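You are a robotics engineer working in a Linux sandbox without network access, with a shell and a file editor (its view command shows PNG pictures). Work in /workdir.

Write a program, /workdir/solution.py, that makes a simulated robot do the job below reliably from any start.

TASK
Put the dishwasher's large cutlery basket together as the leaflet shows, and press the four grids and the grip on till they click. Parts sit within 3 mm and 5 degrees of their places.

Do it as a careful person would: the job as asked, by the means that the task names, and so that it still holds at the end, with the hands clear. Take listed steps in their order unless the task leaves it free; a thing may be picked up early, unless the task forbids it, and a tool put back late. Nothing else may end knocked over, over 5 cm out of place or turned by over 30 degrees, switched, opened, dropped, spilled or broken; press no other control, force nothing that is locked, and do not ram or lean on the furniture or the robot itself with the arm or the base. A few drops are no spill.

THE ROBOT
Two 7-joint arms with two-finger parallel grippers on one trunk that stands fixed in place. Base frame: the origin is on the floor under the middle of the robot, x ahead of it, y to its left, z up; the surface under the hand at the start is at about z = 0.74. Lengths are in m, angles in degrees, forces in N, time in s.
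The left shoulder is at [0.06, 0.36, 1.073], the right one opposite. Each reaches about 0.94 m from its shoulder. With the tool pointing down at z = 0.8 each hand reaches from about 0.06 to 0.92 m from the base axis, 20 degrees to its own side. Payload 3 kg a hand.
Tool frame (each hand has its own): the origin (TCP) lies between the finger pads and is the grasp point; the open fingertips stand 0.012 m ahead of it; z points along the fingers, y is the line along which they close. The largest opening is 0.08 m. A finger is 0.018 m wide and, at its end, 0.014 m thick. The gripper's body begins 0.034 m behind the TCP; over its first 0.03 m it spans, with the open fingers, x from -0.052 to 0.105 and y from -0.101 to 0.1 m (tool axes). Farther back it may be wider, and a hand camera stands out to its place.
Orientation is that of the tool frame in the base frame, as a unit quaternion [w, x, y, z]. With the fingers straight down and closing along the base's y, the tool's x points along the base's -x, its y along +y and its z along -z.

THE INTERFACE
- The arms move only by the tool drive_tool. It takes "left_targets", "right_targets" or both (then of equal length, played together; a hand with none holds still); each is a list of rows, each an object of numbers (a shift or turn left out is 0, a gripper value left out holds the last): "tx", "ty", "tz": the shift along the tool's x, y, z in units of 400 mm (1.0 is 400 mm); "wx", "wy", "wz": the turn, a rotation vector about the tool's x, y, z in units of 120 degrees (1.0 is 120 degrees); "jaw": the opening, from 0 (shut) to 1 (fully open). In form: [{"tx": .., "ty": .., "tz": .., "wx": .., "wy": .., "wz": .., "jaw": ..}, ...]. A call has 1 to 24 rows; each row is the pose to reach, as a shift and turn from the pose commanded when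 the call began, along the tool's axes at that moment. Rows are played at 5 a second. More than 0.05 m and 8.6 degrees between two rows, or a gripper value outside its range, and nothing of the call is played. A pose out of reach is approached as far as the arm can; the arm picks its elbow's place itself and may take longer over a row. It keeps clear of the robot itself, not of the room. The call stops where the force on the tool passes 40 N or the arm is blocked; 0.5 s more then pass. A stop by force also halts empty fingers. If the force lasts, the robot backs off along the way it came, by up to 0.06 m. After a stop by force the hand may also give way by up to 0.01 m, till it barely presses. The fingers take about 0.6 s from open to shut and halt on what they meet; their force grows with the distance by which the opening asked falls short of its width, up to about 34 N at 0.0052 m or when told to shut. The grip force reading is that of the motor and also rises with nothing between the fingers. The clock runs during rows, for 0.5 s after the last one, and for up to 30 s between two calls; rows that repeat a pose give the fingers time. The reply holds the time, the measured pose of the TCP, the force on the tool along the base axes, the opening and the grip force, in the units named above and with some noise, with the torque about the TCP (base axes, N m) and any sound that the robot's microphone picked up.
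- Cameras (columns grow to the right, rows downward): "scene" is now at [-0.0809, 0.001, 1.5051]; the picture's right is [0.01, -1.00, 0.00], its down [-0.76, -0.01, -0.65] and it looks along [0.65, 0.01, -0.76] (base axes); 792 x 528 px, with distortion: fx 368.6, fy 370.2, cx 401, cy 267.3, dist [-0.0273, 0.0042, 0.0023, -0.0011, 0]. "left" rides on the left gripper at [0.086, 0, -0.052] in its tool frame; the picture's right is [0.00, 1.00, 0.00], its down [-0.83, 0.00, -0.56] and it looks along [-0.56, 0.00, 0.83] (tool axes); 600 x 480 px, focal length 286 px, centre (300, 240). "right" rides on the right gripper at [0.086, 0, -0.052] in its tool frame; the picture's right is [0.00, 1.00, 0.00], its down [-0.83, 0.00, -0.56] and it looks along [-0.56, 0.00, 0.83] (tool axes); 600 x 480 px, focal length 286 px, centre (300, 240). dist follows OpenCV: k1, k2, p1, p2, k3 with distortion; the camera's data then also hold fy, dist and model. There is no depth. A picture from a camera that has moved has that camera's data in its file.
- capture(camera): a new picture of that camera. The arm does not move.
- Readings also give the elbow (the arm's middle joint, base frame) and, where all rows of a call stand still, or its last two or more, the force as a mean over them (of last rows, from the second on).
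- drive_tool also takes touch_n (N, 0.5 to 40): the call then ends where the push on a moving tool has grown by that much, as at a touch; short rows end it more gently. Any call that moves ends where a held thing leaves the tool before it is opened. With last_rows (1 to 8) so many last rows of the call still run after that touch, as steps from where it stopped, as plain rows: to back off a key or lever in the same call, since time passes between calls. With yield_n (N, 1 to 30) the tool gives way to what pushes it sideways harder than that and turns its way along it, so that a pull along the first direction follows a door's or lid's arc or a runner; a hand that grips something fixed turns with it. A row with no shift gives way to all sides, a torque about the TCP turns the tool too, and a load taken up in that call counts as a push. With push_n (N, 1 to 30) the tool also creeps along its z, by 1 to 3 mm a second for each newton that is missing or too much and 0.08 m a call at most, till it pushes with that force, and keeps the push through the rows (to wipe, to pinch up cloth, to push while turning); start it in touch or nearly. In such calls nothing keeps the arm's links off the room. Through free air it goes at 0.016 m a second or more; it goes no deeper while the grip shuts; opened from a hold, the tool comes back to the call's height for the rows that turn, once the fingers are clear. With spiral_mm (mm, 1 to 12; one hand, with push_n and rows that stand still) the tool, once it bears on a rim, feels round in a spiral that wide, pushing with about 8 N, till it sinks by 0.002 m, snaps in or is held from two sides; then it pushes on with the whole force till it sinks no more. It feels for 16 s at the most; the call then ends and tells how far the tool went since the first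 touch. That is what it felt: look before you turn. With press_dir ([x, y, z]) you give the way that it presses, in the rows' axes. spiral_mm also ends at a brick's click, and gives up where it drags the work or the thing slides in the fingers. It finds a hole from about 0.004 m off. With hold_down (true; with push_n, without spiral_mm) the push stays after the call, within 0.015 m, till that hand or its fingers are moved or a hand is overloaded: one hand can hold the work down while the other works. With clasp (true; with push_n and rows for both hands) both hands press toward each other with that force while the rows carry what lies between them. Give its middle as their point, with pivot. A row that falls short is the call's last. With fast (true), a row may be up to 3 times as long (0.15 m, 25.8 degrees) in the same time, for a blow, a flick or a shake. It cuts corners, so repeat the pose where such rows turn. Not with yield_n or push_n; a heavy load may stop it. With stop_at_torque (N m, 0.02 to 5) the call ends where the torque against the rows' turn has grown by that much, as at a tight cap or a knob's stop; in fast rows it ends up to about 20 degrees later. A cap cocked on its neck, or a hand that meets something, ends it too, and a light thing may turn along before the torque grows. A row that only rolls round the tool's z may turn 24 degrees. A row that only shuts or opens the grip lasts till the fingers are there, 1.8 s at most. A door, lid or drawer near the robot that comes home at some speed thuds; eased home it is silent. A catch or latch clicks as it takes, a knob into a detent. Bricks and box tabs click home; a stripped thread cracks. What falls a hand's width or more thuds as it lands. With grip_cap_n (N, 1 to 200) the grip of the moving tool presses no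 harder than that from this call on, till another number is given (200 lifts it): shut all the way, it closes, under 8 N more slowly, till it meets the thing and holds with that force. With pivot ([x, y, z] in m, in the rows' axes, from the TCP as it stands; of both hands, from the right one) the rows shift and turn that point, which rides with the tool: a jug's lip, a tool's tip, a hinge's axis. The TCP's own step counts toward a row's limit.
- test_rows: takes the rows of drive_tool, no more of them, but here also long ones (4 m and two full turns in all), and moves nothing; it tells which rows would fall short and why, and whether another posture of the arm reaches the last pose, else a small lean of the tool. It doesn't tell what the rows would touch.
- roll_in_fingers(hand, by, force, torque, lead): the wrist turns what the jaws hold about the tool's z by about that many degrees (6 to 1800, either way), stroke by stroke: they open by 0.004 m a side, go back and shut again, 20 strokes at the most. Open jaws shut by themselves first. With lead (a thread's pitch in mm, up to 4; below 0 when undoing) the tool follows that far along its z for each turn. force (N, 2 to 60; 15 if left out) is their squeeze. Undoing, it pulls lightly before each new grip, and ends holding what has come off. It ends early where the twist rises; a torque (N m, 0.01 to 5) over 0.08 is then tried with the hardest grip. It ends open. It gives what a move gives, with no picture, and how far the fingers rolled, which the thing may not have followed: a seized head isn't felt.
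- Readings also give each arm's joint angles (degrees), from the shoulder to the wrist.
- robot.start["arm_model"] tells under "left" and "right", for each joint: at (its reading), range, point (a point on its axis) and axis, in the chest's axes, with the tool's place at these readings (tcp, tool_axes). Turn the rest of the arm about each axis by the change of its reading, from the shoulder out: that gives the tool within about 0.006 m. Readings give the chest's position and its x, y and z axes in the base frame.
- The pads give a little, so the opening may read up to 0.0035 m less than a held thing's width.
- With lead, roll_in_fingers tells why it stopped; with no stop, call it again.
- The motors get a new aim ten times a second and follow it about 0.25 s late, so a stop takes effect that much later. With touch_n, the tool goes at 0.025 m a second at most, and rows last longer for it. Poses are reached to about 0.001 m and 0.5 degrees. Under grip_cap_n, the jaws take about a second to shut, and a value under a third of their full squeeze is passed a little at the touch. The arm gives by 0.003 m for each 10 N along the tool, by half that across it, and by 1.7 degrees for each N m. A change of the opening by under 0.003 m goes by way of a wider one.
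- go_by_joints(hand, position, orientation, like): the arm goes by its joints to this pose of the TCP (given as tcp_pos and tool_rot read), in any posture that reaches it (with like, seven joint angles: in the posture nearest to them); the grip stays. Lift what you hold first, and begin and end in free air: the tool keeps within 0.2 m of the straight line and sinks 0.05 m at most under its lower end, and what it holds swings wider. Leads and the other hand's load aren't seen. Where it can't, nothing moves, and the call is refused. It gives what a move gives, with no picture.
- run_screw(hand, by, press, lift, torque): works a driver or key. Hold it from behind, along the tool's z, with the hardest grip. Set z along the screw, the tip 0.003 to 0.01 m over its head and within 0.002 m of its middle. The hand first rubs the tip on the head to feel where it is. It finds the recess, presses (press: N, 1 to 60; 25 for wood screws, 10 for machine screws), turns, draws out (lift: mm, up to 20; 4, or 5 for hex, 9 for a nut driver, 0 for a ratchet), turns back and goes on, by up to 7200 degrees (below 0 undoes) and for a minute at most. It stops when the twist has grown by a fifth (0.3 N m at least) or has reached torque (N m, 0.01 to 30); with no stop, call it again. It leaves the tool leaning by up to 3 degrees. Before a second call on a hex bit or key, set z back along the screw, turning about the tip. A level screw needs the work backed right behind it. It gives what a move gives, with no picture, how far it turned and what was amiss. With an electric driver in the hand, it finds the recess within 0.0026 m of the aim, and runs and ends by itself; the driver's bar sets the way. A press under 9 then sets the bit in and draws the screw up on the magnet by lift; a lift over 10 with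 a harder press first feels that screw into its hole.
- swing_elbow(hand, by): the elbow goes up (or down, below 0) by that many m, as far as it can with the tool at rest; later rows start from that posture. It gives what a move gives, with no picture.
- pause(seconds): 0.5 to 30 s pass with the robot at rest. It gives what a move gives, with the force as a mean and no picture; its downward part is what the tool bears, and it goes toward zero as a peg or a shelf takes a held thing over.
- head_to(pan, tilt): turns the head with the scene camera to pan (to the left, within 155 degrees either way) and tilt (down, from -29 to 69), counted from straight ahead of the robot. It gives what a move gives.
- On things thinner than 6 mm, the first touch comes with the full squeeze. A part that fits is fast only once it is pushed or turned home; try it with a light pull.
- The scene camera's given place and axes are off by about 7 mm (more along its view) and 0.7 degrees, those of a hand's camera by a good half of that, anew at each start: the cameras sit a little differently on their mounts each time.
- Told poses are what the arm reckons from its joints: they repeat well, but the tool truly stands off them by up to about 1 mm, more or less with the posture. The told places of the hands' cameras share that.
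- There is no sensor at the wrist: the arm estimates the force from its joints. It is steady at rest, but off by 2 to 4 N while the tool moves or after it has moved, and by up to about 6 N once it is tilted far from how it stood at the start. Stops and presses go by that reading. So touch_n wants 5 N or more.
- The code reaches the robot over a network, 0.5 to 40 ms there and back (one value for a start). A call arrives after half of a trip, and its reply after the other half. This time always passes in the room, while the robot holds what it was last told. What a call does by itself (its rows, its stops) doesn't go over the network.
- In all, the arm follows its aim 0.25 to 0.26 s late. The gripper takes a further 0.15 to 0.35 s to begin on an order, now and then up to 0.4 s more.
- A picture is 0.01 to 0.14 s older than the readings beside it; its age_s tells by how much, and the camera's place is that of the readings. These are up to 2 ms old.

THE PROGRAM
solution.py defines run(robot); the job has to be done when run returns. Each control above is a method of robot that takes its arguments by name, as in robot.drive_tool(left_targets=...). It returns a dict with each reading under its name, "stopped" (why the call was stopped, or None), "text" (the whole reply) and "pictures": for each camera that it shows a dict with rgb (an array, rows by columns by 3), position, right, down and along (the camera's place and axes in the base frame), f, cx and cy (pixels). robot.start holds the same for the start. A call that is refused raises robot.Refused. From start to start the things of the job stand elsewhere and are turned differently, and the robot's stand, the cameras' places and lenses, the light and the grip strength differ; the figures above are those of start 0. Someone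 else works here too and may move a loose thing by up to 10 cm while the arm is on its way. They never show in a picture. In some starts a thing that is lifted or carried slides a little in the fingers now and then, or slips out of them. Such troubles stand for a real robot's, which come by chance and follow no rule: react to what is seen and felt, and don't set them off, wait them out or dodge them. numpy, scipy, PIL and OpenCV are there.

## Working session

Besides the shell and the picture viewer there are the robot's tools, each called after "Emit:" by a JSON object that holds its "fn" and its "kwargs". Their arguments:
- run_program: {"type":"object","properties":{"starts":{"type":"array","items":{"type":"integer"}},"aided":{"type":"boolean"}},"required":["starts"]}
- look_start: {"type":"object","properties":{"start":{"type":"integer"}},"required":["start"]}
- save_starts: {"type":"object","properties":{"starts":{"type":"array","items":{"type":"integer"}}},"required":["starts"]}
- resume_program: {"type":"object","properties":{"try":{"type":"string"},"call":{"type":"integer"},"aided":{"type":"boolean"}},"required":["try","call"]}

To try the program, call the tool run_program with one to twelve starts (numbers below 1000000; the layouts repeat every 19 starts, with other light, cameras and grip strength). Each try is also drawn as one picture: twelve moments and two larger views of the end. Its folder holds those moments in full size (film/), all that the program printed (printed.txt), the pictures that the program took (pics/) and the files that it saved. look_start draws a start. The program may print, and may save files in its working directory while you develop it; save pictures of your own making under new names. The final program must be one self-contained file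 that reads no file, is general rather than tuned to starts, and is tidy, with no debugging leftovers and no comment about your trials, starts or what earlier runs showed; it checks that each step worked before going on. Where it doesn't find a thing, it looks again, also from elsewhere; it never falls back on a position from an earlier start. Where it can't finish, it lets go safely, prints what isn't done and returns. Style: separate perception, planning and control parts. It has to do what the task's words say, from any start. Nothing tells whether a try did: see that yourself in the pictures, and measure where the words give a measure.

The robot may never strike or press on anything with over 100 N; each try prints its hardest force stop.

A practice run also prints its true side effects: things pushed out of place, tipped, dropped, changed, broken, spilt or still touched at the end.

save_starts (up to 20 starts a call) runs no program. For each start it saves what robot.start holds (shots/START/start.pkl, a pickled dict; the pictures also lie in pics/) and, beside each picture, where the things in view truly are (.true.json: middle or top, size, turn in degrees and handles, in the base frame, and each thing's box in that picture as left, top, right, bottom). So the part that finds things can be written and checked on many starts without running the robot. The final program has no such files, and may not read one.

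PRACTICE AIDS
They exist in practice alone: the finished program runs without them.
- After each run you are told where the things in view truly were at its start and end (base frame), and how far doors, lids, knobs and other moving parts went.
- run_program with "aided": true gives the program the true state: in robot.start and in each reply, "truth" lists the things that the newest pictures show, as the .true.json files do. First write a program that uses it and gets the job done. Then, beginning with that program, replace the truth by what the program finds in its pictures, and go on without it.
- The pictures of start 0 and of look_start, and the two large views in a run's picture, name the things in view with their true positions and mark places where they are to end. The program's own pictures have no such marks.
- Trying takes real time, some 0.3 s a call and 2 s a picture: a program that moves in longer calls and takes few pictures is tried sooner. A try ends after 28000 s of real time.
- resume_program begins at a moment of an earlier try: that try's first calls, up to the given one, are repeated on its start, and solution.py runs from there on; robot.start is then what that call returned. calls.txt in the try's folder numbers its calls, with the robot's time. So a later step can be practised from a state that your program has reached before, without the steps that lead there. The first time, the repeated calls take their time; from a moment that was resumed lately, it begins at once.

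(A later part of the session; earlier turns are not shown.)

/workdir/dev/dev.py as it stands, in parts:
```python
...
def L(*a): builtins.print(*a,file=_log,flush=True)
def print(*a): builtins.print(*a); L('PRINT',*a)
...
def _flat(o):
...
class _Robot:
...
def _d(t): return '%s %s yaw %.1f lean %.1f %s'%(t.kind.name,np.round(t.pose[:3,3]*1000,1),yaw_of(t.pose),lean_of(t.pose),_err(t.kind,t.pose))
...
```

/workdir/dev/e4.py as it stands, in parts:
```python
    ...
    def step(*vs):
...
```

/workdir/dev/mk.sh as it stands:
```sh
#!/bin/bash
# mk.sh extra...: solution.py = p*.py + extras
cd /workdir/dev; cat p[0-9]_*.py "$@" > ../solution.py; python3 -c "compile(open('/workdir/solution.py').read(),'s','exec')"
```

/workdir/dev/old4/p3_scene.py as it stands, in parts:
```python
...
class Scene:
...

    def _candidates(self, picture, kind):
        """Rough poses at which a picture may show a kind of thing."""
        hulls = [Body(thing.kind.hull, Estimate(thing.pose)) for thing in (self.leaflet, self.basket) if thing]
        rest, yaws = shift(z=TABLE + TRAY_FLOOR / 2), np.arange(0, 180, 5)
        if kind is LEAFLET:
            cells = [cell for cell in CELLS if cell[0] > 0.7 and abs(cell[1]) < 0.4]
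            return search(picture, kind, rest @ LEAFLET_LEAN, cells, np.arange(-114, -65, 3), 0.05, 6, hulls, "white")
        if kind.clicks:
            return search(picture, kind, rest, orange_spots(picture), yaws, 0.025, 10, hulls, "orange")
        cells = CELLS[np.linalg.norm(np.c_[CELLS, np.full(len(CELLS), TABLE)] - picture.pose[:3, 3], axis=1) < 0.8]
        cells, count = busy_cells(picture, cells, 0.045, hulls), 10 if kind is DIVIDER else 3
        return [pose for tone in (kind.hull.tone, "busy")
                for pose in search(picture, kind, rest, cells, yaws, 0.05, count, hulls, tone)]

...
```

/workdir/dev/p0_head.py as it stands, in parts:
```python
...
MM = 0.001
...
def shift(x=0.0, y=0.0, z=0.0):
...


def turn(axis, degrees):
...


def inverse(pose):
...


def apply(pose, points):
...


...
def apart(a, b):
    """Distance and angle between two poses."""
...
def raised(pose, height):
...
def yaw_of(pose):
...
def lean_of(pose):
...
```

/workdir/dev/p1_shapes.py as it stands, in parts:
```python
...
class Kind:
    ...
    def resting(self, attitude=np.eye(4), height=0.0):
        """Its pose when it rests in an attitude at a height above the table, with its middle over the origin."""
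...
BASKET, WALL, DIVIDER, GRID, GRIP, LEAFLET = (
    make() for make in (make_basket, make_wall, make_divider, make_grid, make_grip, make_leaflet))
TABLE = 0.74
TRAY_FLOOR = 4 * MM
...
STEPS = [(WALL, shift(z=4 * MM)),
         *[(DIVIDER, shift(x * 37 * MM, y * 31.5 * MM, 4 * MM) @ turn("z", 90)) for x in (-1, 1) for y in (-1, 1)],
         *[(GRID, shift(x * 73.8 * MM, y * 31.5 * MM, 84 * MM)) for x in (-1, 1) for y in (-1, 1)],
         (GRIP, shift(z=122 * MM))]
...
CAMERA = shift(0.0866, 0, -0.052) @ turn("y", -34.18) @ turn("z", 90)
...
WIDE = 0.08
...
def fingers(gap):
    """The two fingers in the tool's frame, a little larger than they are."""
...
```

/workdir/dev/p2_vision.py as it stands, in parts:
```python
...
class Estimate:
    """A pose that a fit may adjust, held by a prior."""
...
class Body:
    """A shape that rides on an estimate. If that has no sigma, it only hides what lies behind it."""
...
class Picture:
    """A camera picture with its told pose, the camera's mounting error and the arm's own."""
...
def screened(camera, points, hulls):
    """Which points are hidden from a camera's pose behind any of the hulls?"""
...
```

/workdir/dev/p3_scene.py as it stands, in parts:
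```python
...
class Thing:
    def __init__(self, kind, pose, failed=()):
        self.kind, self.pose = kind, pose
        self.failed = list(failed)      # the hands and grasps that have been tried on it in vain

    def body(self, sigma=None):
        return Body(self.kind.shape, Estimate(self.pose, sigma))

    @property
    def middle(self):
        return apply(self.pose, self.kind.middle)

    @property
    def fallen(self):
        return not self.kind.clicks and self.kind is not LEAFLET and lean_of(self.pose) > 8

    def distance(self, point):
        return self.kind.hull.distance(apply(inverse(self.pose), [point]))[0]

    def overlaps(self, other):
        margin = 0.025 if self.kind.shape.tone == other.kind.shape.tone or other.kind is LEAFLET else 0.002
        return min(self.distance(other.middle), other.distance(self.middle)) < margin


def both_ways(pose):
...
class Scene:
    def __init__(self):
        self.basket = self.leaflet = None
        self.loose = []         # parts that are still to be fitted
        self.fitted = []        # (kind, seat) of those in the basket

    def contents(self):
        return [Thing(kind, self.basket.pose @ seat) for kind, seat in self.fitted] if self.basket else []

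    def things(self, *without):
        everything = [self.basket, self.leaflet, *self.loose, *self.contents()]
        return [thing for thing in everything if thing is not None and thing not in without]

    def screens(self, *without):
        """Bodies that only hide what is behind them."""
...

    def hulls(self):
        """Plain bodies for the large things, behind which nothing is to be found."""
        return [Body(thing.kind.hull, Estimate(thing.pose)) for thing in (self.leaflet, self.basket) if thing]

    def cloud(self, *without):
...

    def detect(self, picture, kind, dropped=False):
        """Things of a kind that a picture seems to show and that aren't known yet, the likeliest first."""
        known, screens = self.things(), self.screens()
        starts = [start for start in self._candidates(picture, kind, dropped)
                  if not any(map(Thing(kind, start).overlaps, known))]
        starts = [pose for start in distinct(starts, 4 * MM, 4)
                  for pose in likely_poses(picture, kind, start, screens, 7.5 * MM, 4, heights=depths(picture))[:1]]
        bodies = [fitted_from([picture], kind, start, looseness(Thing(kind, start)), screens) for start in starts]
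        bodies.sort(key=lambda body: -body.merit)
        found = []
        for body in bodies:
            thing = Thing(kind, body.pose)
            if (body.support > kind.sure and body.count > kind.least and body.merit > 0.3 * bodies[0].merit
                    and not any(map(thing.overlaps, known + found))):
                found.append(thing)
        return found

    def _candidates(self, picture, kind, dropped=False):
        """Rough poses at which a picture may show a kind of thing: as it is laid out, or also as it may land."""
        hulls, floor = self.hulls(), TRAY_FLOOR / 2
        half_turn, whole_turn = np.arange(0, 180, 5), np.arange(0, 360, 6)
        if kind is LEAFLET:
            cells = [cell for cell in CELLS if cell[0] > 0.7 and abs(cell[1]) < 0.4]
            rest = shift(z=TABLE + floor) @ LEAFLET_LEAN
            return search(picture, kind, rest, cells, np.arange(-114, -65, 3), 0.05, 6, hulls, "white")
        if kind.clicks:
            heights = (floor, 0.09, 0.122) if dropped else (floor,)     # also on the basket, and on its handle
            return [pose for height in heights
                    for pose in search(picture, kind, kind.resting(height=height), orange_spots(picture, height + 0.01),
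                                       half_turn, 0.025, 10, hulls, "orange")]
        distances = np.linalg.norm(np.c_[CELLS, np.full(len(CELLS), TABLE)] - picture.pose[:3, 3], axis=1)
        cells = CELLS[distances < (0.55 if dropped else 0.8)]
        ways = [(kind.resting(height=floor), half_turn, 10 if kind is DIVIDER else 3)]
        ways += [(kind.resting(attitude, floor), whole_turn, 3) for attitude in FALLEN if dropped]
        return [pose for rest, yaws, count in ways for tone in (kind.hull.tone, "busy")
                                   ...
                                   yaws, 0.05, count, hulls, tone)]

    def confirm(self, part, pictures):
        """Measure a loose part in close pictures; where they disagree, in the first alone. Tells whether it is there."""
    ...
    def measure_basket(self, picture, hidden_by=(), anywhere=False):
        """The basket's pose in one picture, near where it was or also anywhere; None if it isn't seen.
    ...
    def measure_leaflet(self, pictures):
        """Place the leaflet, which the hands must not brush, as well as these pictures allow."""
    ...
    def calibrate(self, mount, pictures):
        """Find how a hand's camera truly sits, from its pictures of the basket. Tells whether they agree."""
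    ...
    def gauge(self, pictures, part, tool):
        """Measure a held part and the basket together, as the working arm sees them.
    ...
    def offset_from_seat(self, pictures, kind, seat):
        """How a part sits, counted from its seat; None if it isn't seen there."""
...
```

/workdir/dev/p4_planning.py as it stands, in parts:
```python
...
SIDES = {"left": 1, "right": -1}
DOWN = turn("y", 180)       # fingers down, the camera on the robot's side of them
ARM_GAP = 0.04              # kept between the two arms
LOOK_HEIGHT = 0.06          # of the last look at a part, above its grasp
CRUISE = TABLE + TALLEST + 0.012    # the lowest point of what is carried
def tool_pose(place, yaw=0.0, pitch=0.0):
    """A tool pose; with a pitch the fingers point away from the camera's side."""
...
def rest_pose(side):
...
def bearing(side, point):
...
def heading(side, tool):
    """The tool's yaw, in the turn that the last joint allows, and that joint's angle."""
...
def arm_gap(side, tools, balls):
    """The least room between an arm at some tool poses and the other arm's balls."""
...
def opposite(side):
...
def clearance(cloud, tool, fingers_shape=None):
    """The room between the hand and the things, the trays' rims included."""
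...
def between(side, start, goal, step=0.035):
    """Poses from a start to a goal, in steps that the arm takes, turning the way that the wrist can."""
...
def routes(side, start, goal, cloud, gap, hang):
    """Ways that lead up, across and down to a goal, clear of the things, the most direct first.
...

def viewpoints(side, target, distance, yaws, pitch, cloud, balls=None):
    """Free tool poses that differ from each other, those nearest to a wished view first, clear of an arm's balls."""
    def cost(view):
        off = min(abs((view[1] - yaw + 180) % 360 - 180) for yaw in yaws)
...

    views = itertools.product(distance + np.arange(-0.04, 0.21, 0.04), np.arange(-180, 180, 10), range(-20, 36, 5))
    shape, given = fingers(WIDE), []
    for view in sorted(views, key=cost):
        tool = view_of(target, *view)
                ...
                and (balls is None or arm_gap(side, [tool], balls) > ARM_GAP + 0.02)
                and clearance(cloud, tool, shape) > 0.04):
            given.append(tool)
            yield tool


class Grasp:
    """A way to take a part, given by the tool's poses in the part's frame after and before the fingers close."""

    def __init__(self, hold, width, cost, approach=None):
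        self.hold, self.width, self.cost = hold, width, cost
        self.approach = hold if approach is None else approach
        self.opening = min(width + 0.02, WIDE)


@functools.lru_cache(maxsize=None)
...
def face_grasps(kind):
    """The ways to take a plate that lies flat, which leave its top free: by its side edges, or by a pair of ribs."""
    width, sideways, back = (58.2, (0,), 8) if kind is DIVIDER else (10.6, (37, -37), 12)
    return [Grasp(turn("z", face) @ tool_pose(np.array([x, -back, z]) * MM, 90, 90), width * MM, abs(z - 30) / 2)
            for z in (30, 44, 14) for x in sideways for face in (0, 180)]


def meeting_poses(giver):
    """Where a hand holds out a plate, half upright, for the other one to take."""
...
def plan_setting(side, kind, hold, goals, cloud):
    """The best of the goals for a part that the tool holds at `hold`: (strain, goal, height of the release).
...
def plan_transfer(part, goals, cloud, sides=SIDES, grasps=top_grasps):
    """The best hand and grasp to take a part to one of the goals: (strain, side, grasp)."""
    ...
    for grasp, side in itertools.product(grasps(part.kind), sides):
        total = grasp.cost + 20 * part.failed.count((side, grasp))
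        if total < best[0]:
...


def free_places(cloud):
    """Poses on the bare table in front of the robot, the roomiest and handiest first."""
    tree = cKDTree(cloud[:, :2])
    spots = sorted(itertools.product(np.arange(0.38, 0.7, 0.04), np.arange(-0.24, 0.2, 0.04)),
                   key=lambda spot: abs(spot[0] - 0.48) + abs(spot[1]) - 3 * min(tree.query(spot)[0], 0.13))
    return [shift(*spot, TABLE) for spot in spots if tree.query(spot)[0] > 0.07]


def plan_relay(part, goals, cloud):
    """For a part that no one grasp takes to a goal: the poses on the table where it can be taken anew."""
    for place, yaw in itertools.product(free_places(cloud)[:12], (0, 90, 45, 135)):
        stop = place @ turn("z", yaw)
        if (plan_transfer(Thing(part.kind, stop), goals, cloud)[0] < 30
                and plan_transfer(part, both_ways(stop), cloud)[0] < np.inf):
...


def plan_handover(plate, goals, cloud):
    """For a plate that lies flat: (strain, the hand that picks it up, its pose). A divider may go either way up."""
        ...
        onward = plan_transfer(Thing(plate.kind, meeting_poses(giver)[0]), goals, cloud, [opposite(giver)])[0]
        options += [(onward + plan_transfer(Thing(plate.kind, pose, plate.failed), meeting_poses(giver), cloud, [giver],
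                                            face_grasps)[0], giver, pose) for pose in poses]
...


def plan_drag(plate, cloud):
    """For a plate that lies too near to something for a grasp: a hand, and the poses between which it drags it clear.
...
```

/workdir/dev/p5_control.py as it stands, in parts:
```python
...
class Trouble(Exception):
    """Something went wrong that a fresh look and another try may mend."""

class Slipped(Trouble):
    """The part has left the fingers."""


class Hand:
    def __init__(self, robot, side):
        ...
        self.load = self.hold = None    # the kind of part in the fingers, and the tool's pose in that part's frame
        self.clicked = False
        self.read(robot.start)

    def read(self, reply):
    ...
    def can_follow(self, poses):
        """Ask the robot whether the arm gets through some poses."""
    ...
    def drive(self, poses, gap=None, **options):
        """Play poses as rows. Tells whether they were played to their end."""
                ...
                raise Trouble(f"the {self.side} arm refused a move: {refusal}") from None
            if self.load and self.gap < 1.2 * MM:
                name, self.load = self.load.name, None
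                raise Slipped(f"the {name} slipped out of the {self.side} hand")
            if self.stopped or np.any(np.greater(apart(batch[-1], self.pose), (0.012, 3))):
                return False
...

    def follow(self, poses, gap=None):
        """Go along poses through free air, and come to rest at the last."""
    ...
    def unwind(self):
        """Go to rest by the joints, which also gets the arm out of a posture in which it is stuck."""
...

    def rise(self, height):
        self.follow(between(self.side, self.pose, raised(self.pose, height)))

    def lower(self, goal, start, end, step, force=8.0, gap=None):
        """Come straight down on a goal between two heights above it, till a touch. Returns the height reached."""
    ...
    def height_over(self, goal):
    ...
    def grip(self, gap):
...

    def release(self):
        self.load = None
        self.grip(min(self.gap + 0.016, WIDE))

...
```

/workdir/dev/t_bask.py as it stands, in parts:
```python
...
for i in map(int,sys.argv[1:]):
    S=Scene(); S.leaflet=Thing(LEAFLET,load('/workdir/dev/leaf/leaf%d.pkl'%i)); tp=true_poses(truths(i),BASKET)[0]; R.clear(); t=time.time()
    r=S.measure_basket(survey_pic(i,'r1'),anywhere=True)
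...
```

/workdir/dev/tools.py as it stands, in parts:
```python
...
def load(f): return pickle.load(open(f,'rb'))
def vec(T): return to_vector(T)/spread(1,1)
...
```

```bash
cd /workdir/dev; python3 - <<'EOF'
import re
def sub(f, a, b):
    s=open(f).read()
    assert s.count(a)==1, (f, s.count(a), a)
    open(f,'w').write(s.replace(a,b))

# ---- scene
f='p3_scene.py'
sub(f,'''        self.fitted = []        # (kind, seat) of those in the basket
''','''        self.fitted = []        # (kind, seat) of those in the basket
        self.dropped = set()    # the kinds of part that may lie about anyhow

    def known(self, kind):
        return [part for part in self.loose if part.kind is kind]

    def missing(self, kind):
        """How many parts of a kind are neither fitted nor known to be loose."""
        return [each for each, _ in STEPS[len(self.fitted):]].count(kind) - len(self.known(kind))
''')
sub(f,'''    def hulls(self):
        """Plain bodies for the large things, behind which nothing is to be found."""
        return [Body(thing.kind.hull, Estimate(thing.pose)) for thing in (self.leaflet, self.basket) if thing]
''','''    def hulls(self, target=None):
        """Plain bodies for the large things that block the view, but for one that holds the target."""
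        return [Body(thing.kind.hull, Estimate(thing.pose)) for thing in (self.leaflet, self.basket)
                if thing and (target is None or thing.distance(target) > 0)]
''')
sub(f,'''    def detect(self, picture, kind, dropped=False):
        """Things of a kind that a picture seems to show and that aren't known yet, the likeliest first."""
        known, screens = self.things(), self.screens()
        starts = [start for start in self._candidates(picture, kind, dropped)
                  if not any(map(Thing(kind, start).overlaps, known))]
''','''    def take_stock(self, picture, kind):
        """Note the missing parts of a kind that a picture shows."""
        self.loose += self.detect(picture, kind)[:self.missing(kind)]

    def detect(self, picture, kind):
        """Things of a kind that a picture seems to show and that aren't known yet, the likeliest first."""
        known, screens = self.things(), self.screens()
        starts = [start for start in self._candidates(picture, kind) if not any(map(Thing(kind, start).overlaps, known))]
''')
sub(f,'''    def _candidates(self, picture, kind, dropped=False):
        """Rough poses at which a picture may show a kind of thing: as it is laid out, or also as it may land."""
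        hulls, floor = self.hulls(), TRAY_FLOOR / 2
''','''    def _candidates(self, picture, kind):
        """Rough poses at which a picture may show a kind of thing: as it is laid out, or also as it may land."""
        hulls, floor, dropped = self.hulls(), TRAY_FLOOR / 2, kind in self.dropped
''')

# ---- planning
f='p4_planning.py'
sub(f,'''def viewpoints(side, target, distance, yaws, pitch, cloud, balls=None):
    """Free tool poses that differ from each other, those nearest to a wished view first, clear of an arm's balls."""
''','''def viewpoints(side, target, distance, yaws, pitch, scene, balls=None):
    """Tool poses with a free view of a point, unlike each other and clear of an arm's balls; the wished one first."""
''')
sub(f,'''    shape, given = fingers(WIDE), []
''','''    shape, cloud, hulls, given = fingers(WIDE), scene.cloud(), scene.hulls(target), []
''')
sub(f,'''                and clearance(cloud, tool, shape) > 0.04):''','''                and not screened(tool @ CAMERA, target, hulls)[0] and clearance(cloud, tool, shape) > 0.04):''')
sub(f,'''def free_places(cloud):
    """Poses on the bare table in front of the robot, the roomiest and handiest first."""
''','''def free_places(cloud):
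    """Shifts to bare spots of the table in front of the robot, the roomiest and handiest first."""
''')
sub(f,'''    return [shift(*spot, TABLE) for spot in spots if tree.query(spot)[0] > 0.07]
''','''    return [shift(*spot) for spot in spots if tree.query(spot)[0] > 0.07][:12]
''')
sub(f,'''itertools.product(free_places(cloud)[:12], (0, 90, 45, 135)):
        stop = place @ turn("z", yaw)
''','''itertools.product(free_places(cloud), (0, 90, 45, 135)):
        stop = place @ turn("z", yaw) @ part.kind.resting()
''')

# ---- control
f='p5_control.py'
sub(f,'''class Slipped(Trouble):
    """The part has left the fingers."""
''','''class Lost(Trouble):
    """A part has gone astray; `part` tells where it last was."""

    def __init__(self, message, part):
        super().__init__(message)
        self.part = part


class Stuck(Trouble):
    """Trying again is of no use."""
''')
sub(f,'''        self.clicked = False
        self.read(robot.start)
''','''        self.width = 0.0                # of what the fingers hold
        self.clicked = False
        self.read(robot.start)
''')
sub(f,'''    @property
    def hang(self):''','''    @property
    def holds_by_face(self):
        return lean_of(self.hold @ DOWN) > 60

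    @property
    def hang(self):''')
sub(f,'''            if self.load and self.gap < 1.2 * MM:
                name, self.load = self.load.name, None
                raise Slipped(f"the {name} slipped out of the {self.side} hand")
''','''            if self.load and (self.gap < 0.4 * self.width or "left the tool" in (self.stopped or "")):
                part, self.load = self.part, None
                raise Lost(f"the {part.kind.name} slipped out of the {self.side} hand", part)
''')
sub(f,'''    def rise(self, height):
        self.follow(between(self.side, self.pose, raised(self.pose, height)))
''','''    def move(self, goal, gap=None):
        """Go straight to a pose nearby."""
        self.follow(between(self.side, self.pose, goal), gap)

    def rise(self, height):
        self.move(raised(self.pose, height))
''')
sub(f,'''    def release(self):
''','''    def take(self, part, grasp):
        """Close the fingers on a part. Tells whether they met its width; if not, they open again."""
        hold = inverse(part.pose) @ self.pose @ inverse(grasp.approach) @ grasp.hold
        self.grip(0)
        if max(grasp.width - 3 * MM, 0.4 * grasp.width) < self.gap < grasp.width + 2 * MM:
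            self.load, self.hold, self.width = part.kind, hold, grasp.width
        else:
            self.grip(max(grasp.opening, min(self.gap + 0.016, WIDE)))
        return self.load is not None

    def release(self):
''')
EOF
cat > p6_job.py <<'EOF'


# ======================================================================================
# The job
# ======================================================================================

# Places on the table to look at when searching, with the yaw to look from
SURVEY = [(0.66, 0.0, 20), (0.64, 0.1, -10), (0.66, -0.38, 0), (0.66, 0.4, 0),
          (0.5, -0.2, 40), (0.5, 0.2, -40), (0.8, -0.3, -20), (0.8, 0.35, 20),
          (0.5, -0.5, -30), (0.5, 0.5, 30), (0.75, -0.02, 35), (0.75, 0.05, -35), (0.85, -0.47, 0), (0.85, 0.5, 0)]
NUDGES = np.array([(0, 0), (0, 0), (2.5, 0), (-2.5, 0), (0, 2), (0, -2)]) * MM      # for a part that won't go in
TRIES = 12


class Job:
    def __init__(self, robot):
        self.robot = robot
        self.hands = {side: Hand(robot, side) for side in SIDES}
        self.scene = Scene()
        self.searched = []      # the places looked at since the last part was fitted
        self.astray = None      # a part that has got lost, where it last was

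    def run(self):
        try:
            self.persist(self.get_ready)
            for kind, seat in STEPS:
                self.persist(self.fit_part, kind, seat)
            print("The basket is put together.")
        except Trouble as trouble:
            missing = [kind.name for kind, _ in STEPS[len(self.scene.fitted):]]
            print(f"Not fitted: {', '.join(missing)} ({trouble}).")
        self.clear_away()

    def persist(self, step, *arguments):
        for left in reversed(range(TRIES)):
            try:
                return step(*arguments)
            except Trouble as trouble:
                if not left or isinstance(trouble, Stuck):
                    raise
                if isinstance(trouble, Lost):
                    self.astray = trouble.part
                print(f"Trying again: {trouble}.")

    # ---------------------------------------------------------------- moving

    def other(self, hand):
        return self.hands[opposite(hand.side)]

    def gets_through(self, hand, poses):
        balls = self.other(hand).balls()
        enough = min(ARM_GAP, arm_gap(hand.side, [hand.pose], balls) - 0.01)
        return arm_gap(hand.side, poses, balls) > enough and hand.can_follow(poses)

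    def find_way(self, hand, goal, tries=7):
        ways = routes(hand.side, hand.pose, goal, self.scene.cloud(), hand.gap, hand.hang)
        return next((poses for poses in itertools.islice(ways, tries) if self.gets_through(hand, poses)), None)

    def park(self, hand):
        def at_rest():
            return apart(hand.pose, rest_pose(hand.side))[0] < 0.02

        if not at_rest():
            way = self.find_way(hand, rest_pose(hand.side))
            hand.drive(way or between(hand.side, hand.pose, raised(hand.pose, max(1.1 - hand.pose[2, 3], 0.01))))
        if hand.twisted or not at_rest():
            hand.unwind()

    def make_room(self, hand, goal):
        """Send the other hand away if it stands in the straight way to a goal."""
        if not self.gets_through(hand, between(hand.side, hand.pose, goal)):
            self.park(self.other(hand))

    def reach(self, hand, goal, gap=None):
        """Take a hand over the things to a pose; the other one makes room if it is empty. Tells whether it went."""
        other = self.other(hand)
        poses = self.find_way(hand, goal, 7 if other.load else 2)
        if not poses and not other.load:
            self.park(other)
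            poses = self.find_way(hand, goal)
        if not poses and hand.twisted:
            self.park(hand)
            poses = self.find_way(hand, goal)
        if poses:
            hand.follow(poses, gap)
        return bool(poses)

    def travel(self, hand, goal, gap=None):
        if not self.reach(hand, goal, gap):
            self.park(hand)
            if not self.reach(hand, goal, gap):
                raise Trouble(f"the {hand.side} hand finds no way")

    def clear_away(self):
        for hand in self.hands.values():
            try:
                if hand.load:
                    self.set_aside(hand)
                self.park(hand)
            except Trouble as trouble:
                print(f"The {hand.side} hand isn't cleared away: {trouble}.")

    # ---------------------------------------------------------------- looking

    def picture(self, hand):
        return hand.picture(self.other(hand))

    def look(self, hand, target, distance, yaws, pitch, balls=None):
        """A picture of a point from near the wished view; None if the hand can't get to any."""
        if balls is None and self.other(hand).load:
            balls = self.other(hand).balls()
        for view in itertools.islice(viewpoints(hand.side, target, distance, yaws, pitch, self.scene, balls), 6):
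            there = np.all(np.less(apart(view, hand.pose), (0.015, 4))) and hand.gap > WIDE - 0.005
            if there or self.reach(hand, view, WIDE):
                return self.picture(hand)
        return None

    def survey(self, near=None):
        """Pictures of the table by the free hands, one after another, beginning near a point."""
        spots = SURVEY if near is None else sorted(SURVEY, key=lambda spot: np.linalg.norm(spot[:2] - near[:2]))
        for x, y, yaw in sorted(spots, key=self.searched.count):
            self.searched.append((x, y, yaw))
            hand = self.hands["left" if y > 0 else "right"]
            picture = self.look(self.other(hand) if hand.load else hand, np.array([x, y, TABLE + 0.03]), 0.46, [yaw], 10)
            if picture:
                yield picture

    def find_basket(self):
        """Search for the basket. Returns the picture that shows it."""
        for picture in self.survey(self.scene.basket.middle if self.scene.basket else None):
            if self.scene.measure_basket(picture, anywhere=True) is not None:
                return picture
        raise Trouble("the basket isn't to be seen")

    def get_ready(self):
        """Find the basket and the leaflet, and learn from the basket how each hand's camera sits."""
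        for hand in self.hands.values():
            self.park(hand)
        self.scene.leaflet = self.scene.basket = None
        self.scene.measure_leaflet([Picture(self.robot.capture(camera="scene")["pictures"]["scene"], Estimate(np.eye(4)))])
        overviews = [self.find_basket()]
        for hand in (self.hands["right"], self.hands["left"]):
            target = self.scene.basket.middle
            ahead = bearing(hand.side, target)
            views = [(0.4, 0, 10, 0.12 * SIDES[hand.side]), (0.27, -70, 0, 0.08), (0.27, 0, 30, 0), (0.27, 70, 0, -0.08)]
            pictures = [self.look(hand, target + apply(turn("z", ahead + yaw), [0, aside, 0]), distance, [ahead + yaw], pitch)
                        for distance, yaw, pitch, aside in views]
            pictures = [picture for picture in pictures if picture]
            if not self.scene.calibrate(hand.mount, pictures):
                raise Trouble(f"the {hand.side} camera's views of the basket don't agree")
            overviews.append(pictures[0])
        self.scene.measure_leaflet(overviews)

    def find(self, kind):
        """The loose parts of a kind. Where none is known they are searched for, in the end also as fallen ones."""
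        scene = self.scene
        for _ in range(2):
            pictures = () if scene.known(kind) else self.survey(np.array([0.66, -0.3 if kind.clicks else 0.4]))
            for count, picture in enumerate(pictures):
                scene.take_stock(picture, kind)
                if not scene.missing(kind) or (scene.known(kind) and count):
                    break
            if scene.known(kind):
                return scene.known(kind)
            scene.dropped.add(kind)
        raise Stuck(f"no {kind.name} is to be seen")

    def trace(self, part):
        """Look from several sides at the place where a part has got lost."""
        self.scene.dropped.add(part.kind)
        place = np.r_[part.middle[:2], TABLE + 0.02]
        hand = self.hands["left" if place[1] > 0 else "right"]
        for yaw in bearing(hand.side, place) + np.array([0, 70, -70]):
            picture = self.look(hand, place, 0.36, [yaw], 0) if self.scene.missing(part.kind) else None
            if picture:
                self.scene.measure_basket(picture)
                self.scene.take_stock(picture, part.kind)

    def check(self, part, pictures):
        """Measure a loose part afresh. If it has gone, it is forgotten, and searched for in the newest picture."""
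        if not self.scene.confirm(part, pictures):
            self.scene.loose.remove(part)
            self.scene.take_stock(pictures[0], part.kind)
            raise Trouble(f"a {part.kind.name} isn't where it was")

    def inspect(self, hand, part, yaws):
        """Check a loose part from near by. Returns the pictures taken."""
        picture = self.look(hand, part.middle, 0.26, yaws, 5)
        if picture:
            self.check(part, [picture])
        return [picture] if picture else []

    def watch(self, hand, goal, kind, attempt=0):
        """Pictures of the work at a seat: the working hand's own, and the other hand's, from anew at each attempt."""
        balls = hand.balls(raised(goal @ hand.hold, kind.depth), goal @ hand.hold)
        angle = (60, 40, 75)[attempt % 3] if kind is DIVIDER else (50, 70, 30)[attempt % 3]
        yaws = yaw_of(goal) + np.array([angle, 180 - angle, -angle, angle - 180])
        aside = self.look(self.other(hand), raised(goal, kind.depth + 0.02)[:3, 3], 0.34, yaws, 25, balls)
        return [picture for picture in (self.picture(hand), aside) if picture]

    # ---------------------------------------------------------------- fetching

    def fetch(self, kind, seat):
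        """Pick up a part for a seat: one that has landed on the basket, else the handiest. Returns the hand."""
        parts, goals = self.find(kind), self.scene.goals(seat)
        effort, part = min(((plan_transfer(part, goals, self.scene.cloud(part))[0], part) for part in parts),
                           key=lambda option: (option[1].middle[2] < TABLE + 0.08, option[0]))
        if part.fallen and effort == np.inf:
            return self.pick_by_face(part, goals)
        if kind.clicks and effort > 45:
            stops = plan_relay(part, goals, self.scene.cloud(part))
            if stops:
                part = self.put_down(self.pick(part, stops), stops)
        return self.pick(part, goals)

    def pick(self, part, goals, sides=SIDES, grasps=top_grasps):
        """Look at a part from aside and from above, take it and lift it. Returns the hand."""
        def plan(sides):
            _, side, grasp = plan_transfer(part, goals, self.scene.cloud(part), sides, grasps)
            if grasp is None:
                self.scene.loose.remove(part)
                raise Trouble(f"no grasp takes the {part.kind.name} to its place")
            return self.hands[side], grasp

        hand, grasp = plan(sides)
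        yaw = heading(hand.side, part.pose @ grasp.approach)[0]
        aside = self.inspect(hand, part, [yaw - 50, yaw + 50])
        hand, grasp = plan([hand.side])
        part.tried.append((hand.side, grasp))
        self.travel(hand, raised(part.pose @ grasp.approach, LOOK_HEIGHT), WIDE)
        self.check(part, [self.picture(hand), *aside])
        goal = part.pose @ grasp.approach
        self.make_room(hand, goal)
        hand.move(raised(goal, 0.045), grasp.opening)
        if hand.lower(goal, 0.04, 0, 0.005) > grasp.leeway or not hand.take(part, grasp):
            hand.rise(LOOK_HEIGHT)
            raise Trouble(f"the fingers didn't get hold of the {part.kind.name}")
        self.scene.loose.remove(part)
        hand.rise(0.04)
        return hand

    def pick_by_face(self, plate, goals):
        """Pick up a plate that lies flat, after dragging it into the open if need be. Returns the hand."""
        for _ in range(3):
            effort, giver, pose = plan_handover(plate, goals, self.scene.cloud(plate))
            if effort < np.inf:
                plate.pose = pose
                return self.pick(plate, meeting_poses(giver), [giver], face_grasps)
            self.drag(plate)
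        raise Trouble(f"the fallen {plate.kind.name} doesn't come free")

    def drag(self, plate):
        """Put the shut fingers on a plate and slide it away from what it lies next to."""
        plan = plan_drag(plate, self.scene.cloud(plate))
        if plan is None:
            self.scene.loose.remove(plate)
            raise Trouble(f"the fallen {plate.kind.name} can't be got at")
        hand, start, end = self.hands[plan[0]], *plan[1:]
        self.travel(hand, raised(start, LOOK_HEIGHT), 0)
        self.make_room(hand, end)
        pressed = hand.lower(start, 0.02, -0.016, 0.003, force=6) - 1.5 * MM
        hand.drive(between(hand.side, raised(start, pressed), raised(end, pressed), 0.01))
        plate.pose = shift(*(hand.pose - start)[:2, 3]) @ plate.pose
        hand.rise(LOOK_HEIGHT)
        self.inspect(hand, plate, [bearing(hand.side, plate.middle)])

    def hand_over(self, giver, seat):
        """Pass a plate that is held by its face to the other hand, which takes it by its top. Returns that hand."""
        taker, kind, cloud = self.other(giver), giver.load, self.scene.cloud()
        self.park(taker)
        meeting = plan_setting(giver.side, kind, giver.hold, meeting_poses(giver.side), cloud)[1]
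        self.travel(giver, meeting @ giver.hold)
        part = giver.part
        grasp = plan_transfer(part, self.scene.goals(seat), cloud, [taker.side])[2]
        if grasp is None:
            raise Stuck(f"the {taker.side} hand can't take the {kind.name} on to its seat")
        goal = part.pose @ grasp.hold
        near, far = goal @ shift(z=-0.04), goal @ shift(z=-0.12)
        self.travel(taker, far, grasp.opening + 0.01)
        taker.move(near)
        if not (taker.drive(between(taker.side, near, goal, 0.005), touch_n=8) and taker.take(part, grasp)):
            taker.move(far)
            raise Trouble(f"the {taker.side} hand didn't get hold of the {kind.name}")
        giver.release()
        giver.move(giver.pose @ shift(z=-0.1))
        return taker

    def put_down(self, hand, places):
        """Set the held part on the table, at the handiest of some poses."""
        goal = plan_setting(hand.side, hand.load, hand.hold, places, self.scene.cloud())[1] @ hand.hold
        self.travel(hand, raised(goal, 0.03))
        hand.lower(goal, 0.02, -0.012, 0.003, force=6)
        part = hand.part
        hand.release()
        self.scene.loose.append(part)
        hand.rise(LOOK_HEIGHT)
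        return part

    def set_aside(self, hand):
        attitudes = [turn("x", 90), turn("x", -90)] if hand.holds_by_face else [np.eye(4)]
        self.put_down(hand, [place @ turn("z", yaw) @ hand.load.resting(attitude) for attitude in attitudes
                             for place in free_places(self.scene.cloud()) for yaw in range(0, 360, 90)])

    # ---------------------------------------------------------------- fitting

    def fit_part(self, kind, seat):
        if self.astray:
            part, self.astray = self.astray, None
            self.trace(part)
        hand = next((hand for hand in self.hands.values() if hand.load), None) or self.fetch(kind, seat)
        if hand.holds_by_face:
            hand = self.hand_over(hand, seat)
        goal = self.insert(hand, seat)
        if not kind.clicks:
            self.see_home(hand, kind, seat, goal)
        self.scene.fitted.append((kind, seat))
        self.searched.clear()

    def line_up(self, hand, seat, attempt):
        """Hold the part over its seat and measure both. Returns the part's goal and the height of its release."""
        kind, low = hand.load, attempt > 0
        for failures in range(4):
            effort, goal, release = plan_setting(hand.side, kind, hand.hold, self.scene.goals(seat), self.scene.cloud())
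            if effort == np.inf:
                if kind.clicks:
                    self.set_aside(hand)
                raise Trouble(f"the {hand.side} hand can't take the {kind.name} to its seat")
            height = kind.depth + 0.015 if low else CRUISE - goal[2, 3]
            if low:
                hand.move(raised(goal @ hand.hold, height))
            else:
                self.travel(hand, raised(goal @ hand.hold, height))
            pictures, part = self.watch(hand, goal, kind, attempt + failures // 2), hand.part
            basket = self.scene.gauge(pictures, part, hand.pose)
            if basket is None:
                low = False
                self.find_basket()
                continue
            hand.hold = inverse(part.pose) @ hand.pose
            goal = min(both_ways(basket @ seat), key=lambda pose: apart(pose, goal)[1])
            if np.all(np.less(apart(raised(goal, height), part.pose), (0.006, 3))):
                return goal, release
        raise Trouble(f"the {kind.name} can't be lined up with its seat")

    def insert(self, hand, seat):
        """Bring the held part into its seat and let go of it. Returns the seat's pose."""
        kind = hand.load
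        for attempt, nudge in enumerate(NUDGES * (0.6 if kind.clicks else 1.0)):
            goal, release = self.line_up(hand, seat, attempt)
            tool, above = goal @ shift(*nudge) @ hand.hold, kind.depth + 0.008
            self.make_room(hand, raised(tool, release))
            if self.enter(hand, tool, above, release):
                hand.release()
                hand.rise(0.06)
                return goal
            hand.rise(max(above + 0.007 - hand.height_over(tool), 0.01))
        raise Trouble(f"the {kind.name} doesn't go in")

    @staticmethod
    def enter(hand, tool, above, release):
        """Lower the held part, feeling its way. Tells whether it got into its seat, and clicked if it should."""
        kind, hand.clicked = hand.load, False
        if hand.lower(tool, hand.height_over(tool), above, 0.005) > above + 0.003:
            return False
        try:
            height = hand.lower(tool, above, release or -0.004, 0.002 if kind.clicks else 0.005)
            if kind.clicks and not hand.clicked and height < 4 * MM:
                hand.lower(tool, height, height - 0.009, 0.002, force=20)
        except Lost:
            if kind.clicks and not hand.clicked:
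                raise
            return True     # a plate may have slid home by itself, which is checked next
        return hand.clicked if kind.clicks else height < release + 2.5 * MM

    def see_home(self, hand, kind, seat, goal):
        """Check that a plate that has been let go sits in its seat, and push it down if it stands proud."""
        top = raised(goal @ hand.hold, kind.hull.bounds[1, 2] - kind.tips)
        for attempt in range(3):
            offset = self.scene.offset_from_seat(self.watch(hand, goal, kind, attempt), kind, seat)
            if offset is not None and np.all(np.less(apart(np.eye(4), offset), (2.5 * MM, 3))):
                return
            hand.grip(0)
            height = hand.lower(top, hand.height_over(top), -0.006, 0.004, force=10)
            hand.rise(0.06)
            if abs(height) < 2 * MM and (offset is None or np.all(np.less(apart(np.eye(4), offset), (4 * MM, 4)))):
                return
        if offset is None:
            raise Lost(f"the {kind.name} isn't in its seat", Thing(kind, goal))
        self.scene.loose.append(Thing(kind, self.scene.basket.pose @ seat @ offset))
        raise Trouble(f"the {kind.name} is stuck over its seat")


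def run(robot):
    Job(robot).run()
EOF
python3 - <<'EOF'
def sub(f, a, b, n=1):
    s=open('/workdir/dev/'+f).read()
    assert s.count(a)==n, (f, s.count(a), a)
    open('/workdir/dev/'+f,'w').write(s.replace(a,b))
sub('p3_scene.py','''    def __init__(self, kind, pose, failed=()):
        self.kind, self.pose = kind, pose
        self.failed = list(failed)      # the hands and grasps that have been tried on it in vain
''','''    def __init__(self, kind, pose, tried=()):
        self.kind, self.pose = kind, pose
        self.tried = list(tried)        # the hands and grasps that have been tried on it
''')
sub('p3_scene.py','''    def contents(self):''','''    def goals(self, seat):
        return both_ways(self.basket.pose @ seat)

    def contents(self):''')
sub('p4_planning.py','part.failed.count','part.tried.count')
sub('p4_planning.py','plate.failed','plate.tried')
sub('p4_planning.py','''    """A way to take a part, given by the tool's poses in the part's frame after and before the fingers close."""

    def __init__(self, hold, width, cost, approach=None):
        self.hold, self.width, self.cost = hold, width, cost
''','''    """A way to take a part, given by the tool's poses in the part's frame after and before the fingers close.

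    It still holds if a touch stops the fingers `leeway` short of that.
    """

    def __init__(self, hold, width, cost, approach=None, leeway=3 * MM):
        self.hold, self.width, self.cost, self.leeway = hold, width, cost, leeway
''')
sub('p4_planning.py','''    return [Grasp(turn("z", face) @ tool_pose(np.array([x, -back, z]) * MM, 90, 90), width * MM, abs(z - 30) / 2)
            for z in (30, 44, 14) for x in sideways for face in (0, 180)]''','''    holds = [turn("z", face) @ tool_pose(np.array([x, -back, z]) * MM, 90, 90)
             for z in (30, 44, 14) for x in sideways for face in (0, 180)]
    return [Grasp(hold, width * MM, abs(hold[2, 3] / MM - 30) / 2, leeway=6 * MM) for hold in holds]''')
EOF
python3 -c "
from tools import *
for g in face_grasps(WALL)[:4]+face_grasps(DIVIDER)[:2]: print(vec(g.hold), g.hold[:3,:3].round().tolist(), g.width)"
```

```text
[ 37.   -12.    30.   -69.28  69.28  69.28] [[-0.0, -1.0, 0.0], [-0.0, 0.0, 1.0], [-1.0, 0.0, -0.0]] 0.0106
[-37.    12.    30.    69.28  69.28 -69.28] [[0.0, 1.0, -0.0], [0.0, -0.0, -1.0], [-1.0, 0.0, -0.0]] 0.0106
[-37.   -12.    30.   -69.28  69.28  69.28] [[-0.0, -1.0, 0.0], [-0.0, 0.0, 1.0], [-1.0, 0.0, -0.0]] 0.0106
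[ 37.    12.    30.    69.28  69.28 -69.28] [[0.0, 1.0, -0.0], [0.0, -0.0, -1.0], [-1.0, 0.0, -0.0]] 0.0106
[  0.    -8.    30.   -69.28  69.28  69.28] [[-0.0, -1.0, 0.0], [-0.0, 0.0, 1.0], [-1.0, 0.0, -0.0]] 0.0582
[  0.     8.    30.    69.28  69.28 -69.28] [[0.0, 1.0, -0.0], [0.0, -0.0, -1.0], [-1.0, 0.0, -0.0]] 0.0582
```

```bash
cd /workdir/dev; cat > e10.py <<'EOF'

# slip injection
DROPS = {}; LAST = 5
_drive = Hand.drive
def _slip_drive(self, poses, gap=None, **options):
    job = _st['job']; step = len(job.scene.fitted)
    if self.load and not self.holds_by_face and DROPS.get(step) is not None and len(poses) > 6 and not options:
        j = min(int(DROPS.pop(step) * len(poses)), 17)
        batch = (list(poses) + [poses[-1]] * 4)[:j + 4]
        rows = self.rows(batch); rows[self.side + '_targets'][j]['jaw'] = (self.gap + 0.005) / WIDE
        self.read(self.robot.drive_tool(**rows)); L('DROP', step, j, len(poses))
        return _drive(self, [self.pose], 0)
    return _drive(self, poses, gap, **options)
Hand.drive = _slip_drive
def _log_method(name):
    f = getattr(Job, name)
    def g(self, *a):
        L('  >>', name, *[_d(x) for x in a if isinstance(x, Thing)]); pickle.dump(_flat([self, *a]), open('j%03d_%s.pkl' % (_st['n'], name), 'wb')); return f(self, *a)
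    setattr(Job, name, g)
for _n in ('trace', 'pick_by_face', 'drag', 'hand_over', 'pick'): _log_method(_n)
def run(robot):
    rng = np.random.default_rng(int(abs(robot.start['left_tcp_pos'][0]) * 1e6 + robot.start['pictures']['left']['rgb'].sum()) + SEED)
    for step in STEPS_TO_DROP(rng): DROPS[step] = rng.random() * FRACTION
    job = _st['job'] = Job(_Robot(robot))
    try:
        job.persist(job.get_ready)
        for kind, seat in STEPS[:LAST]: job.persist(job.fit_part, kind, seat)
        print('done')
    except Trouble as e: print('FAILED', len(job.scene.fitted), e)
    except Exception: print(traceback.format_exc()[-900:])
    job.clear_away()
    print('calls %d pics %d sim %.0f real %.0f cpu %.0f blocked %d'%(_st['n'],_st['pics'],_st['t'],time.time()-_t0,time.process_time(),_st.get('blocked',0)))
EOF
cat > cfg.py <<'EOF'
SEED = 0; FRACTION = 0.7; LAST = 3
STEPS_TO_DROP = lambda rng: [0, 2] if rng.random() < 0.5 else [1, 2]
EOF
./mk.sh dev.py e10.py cfg.py
```

```text
(no output)
```

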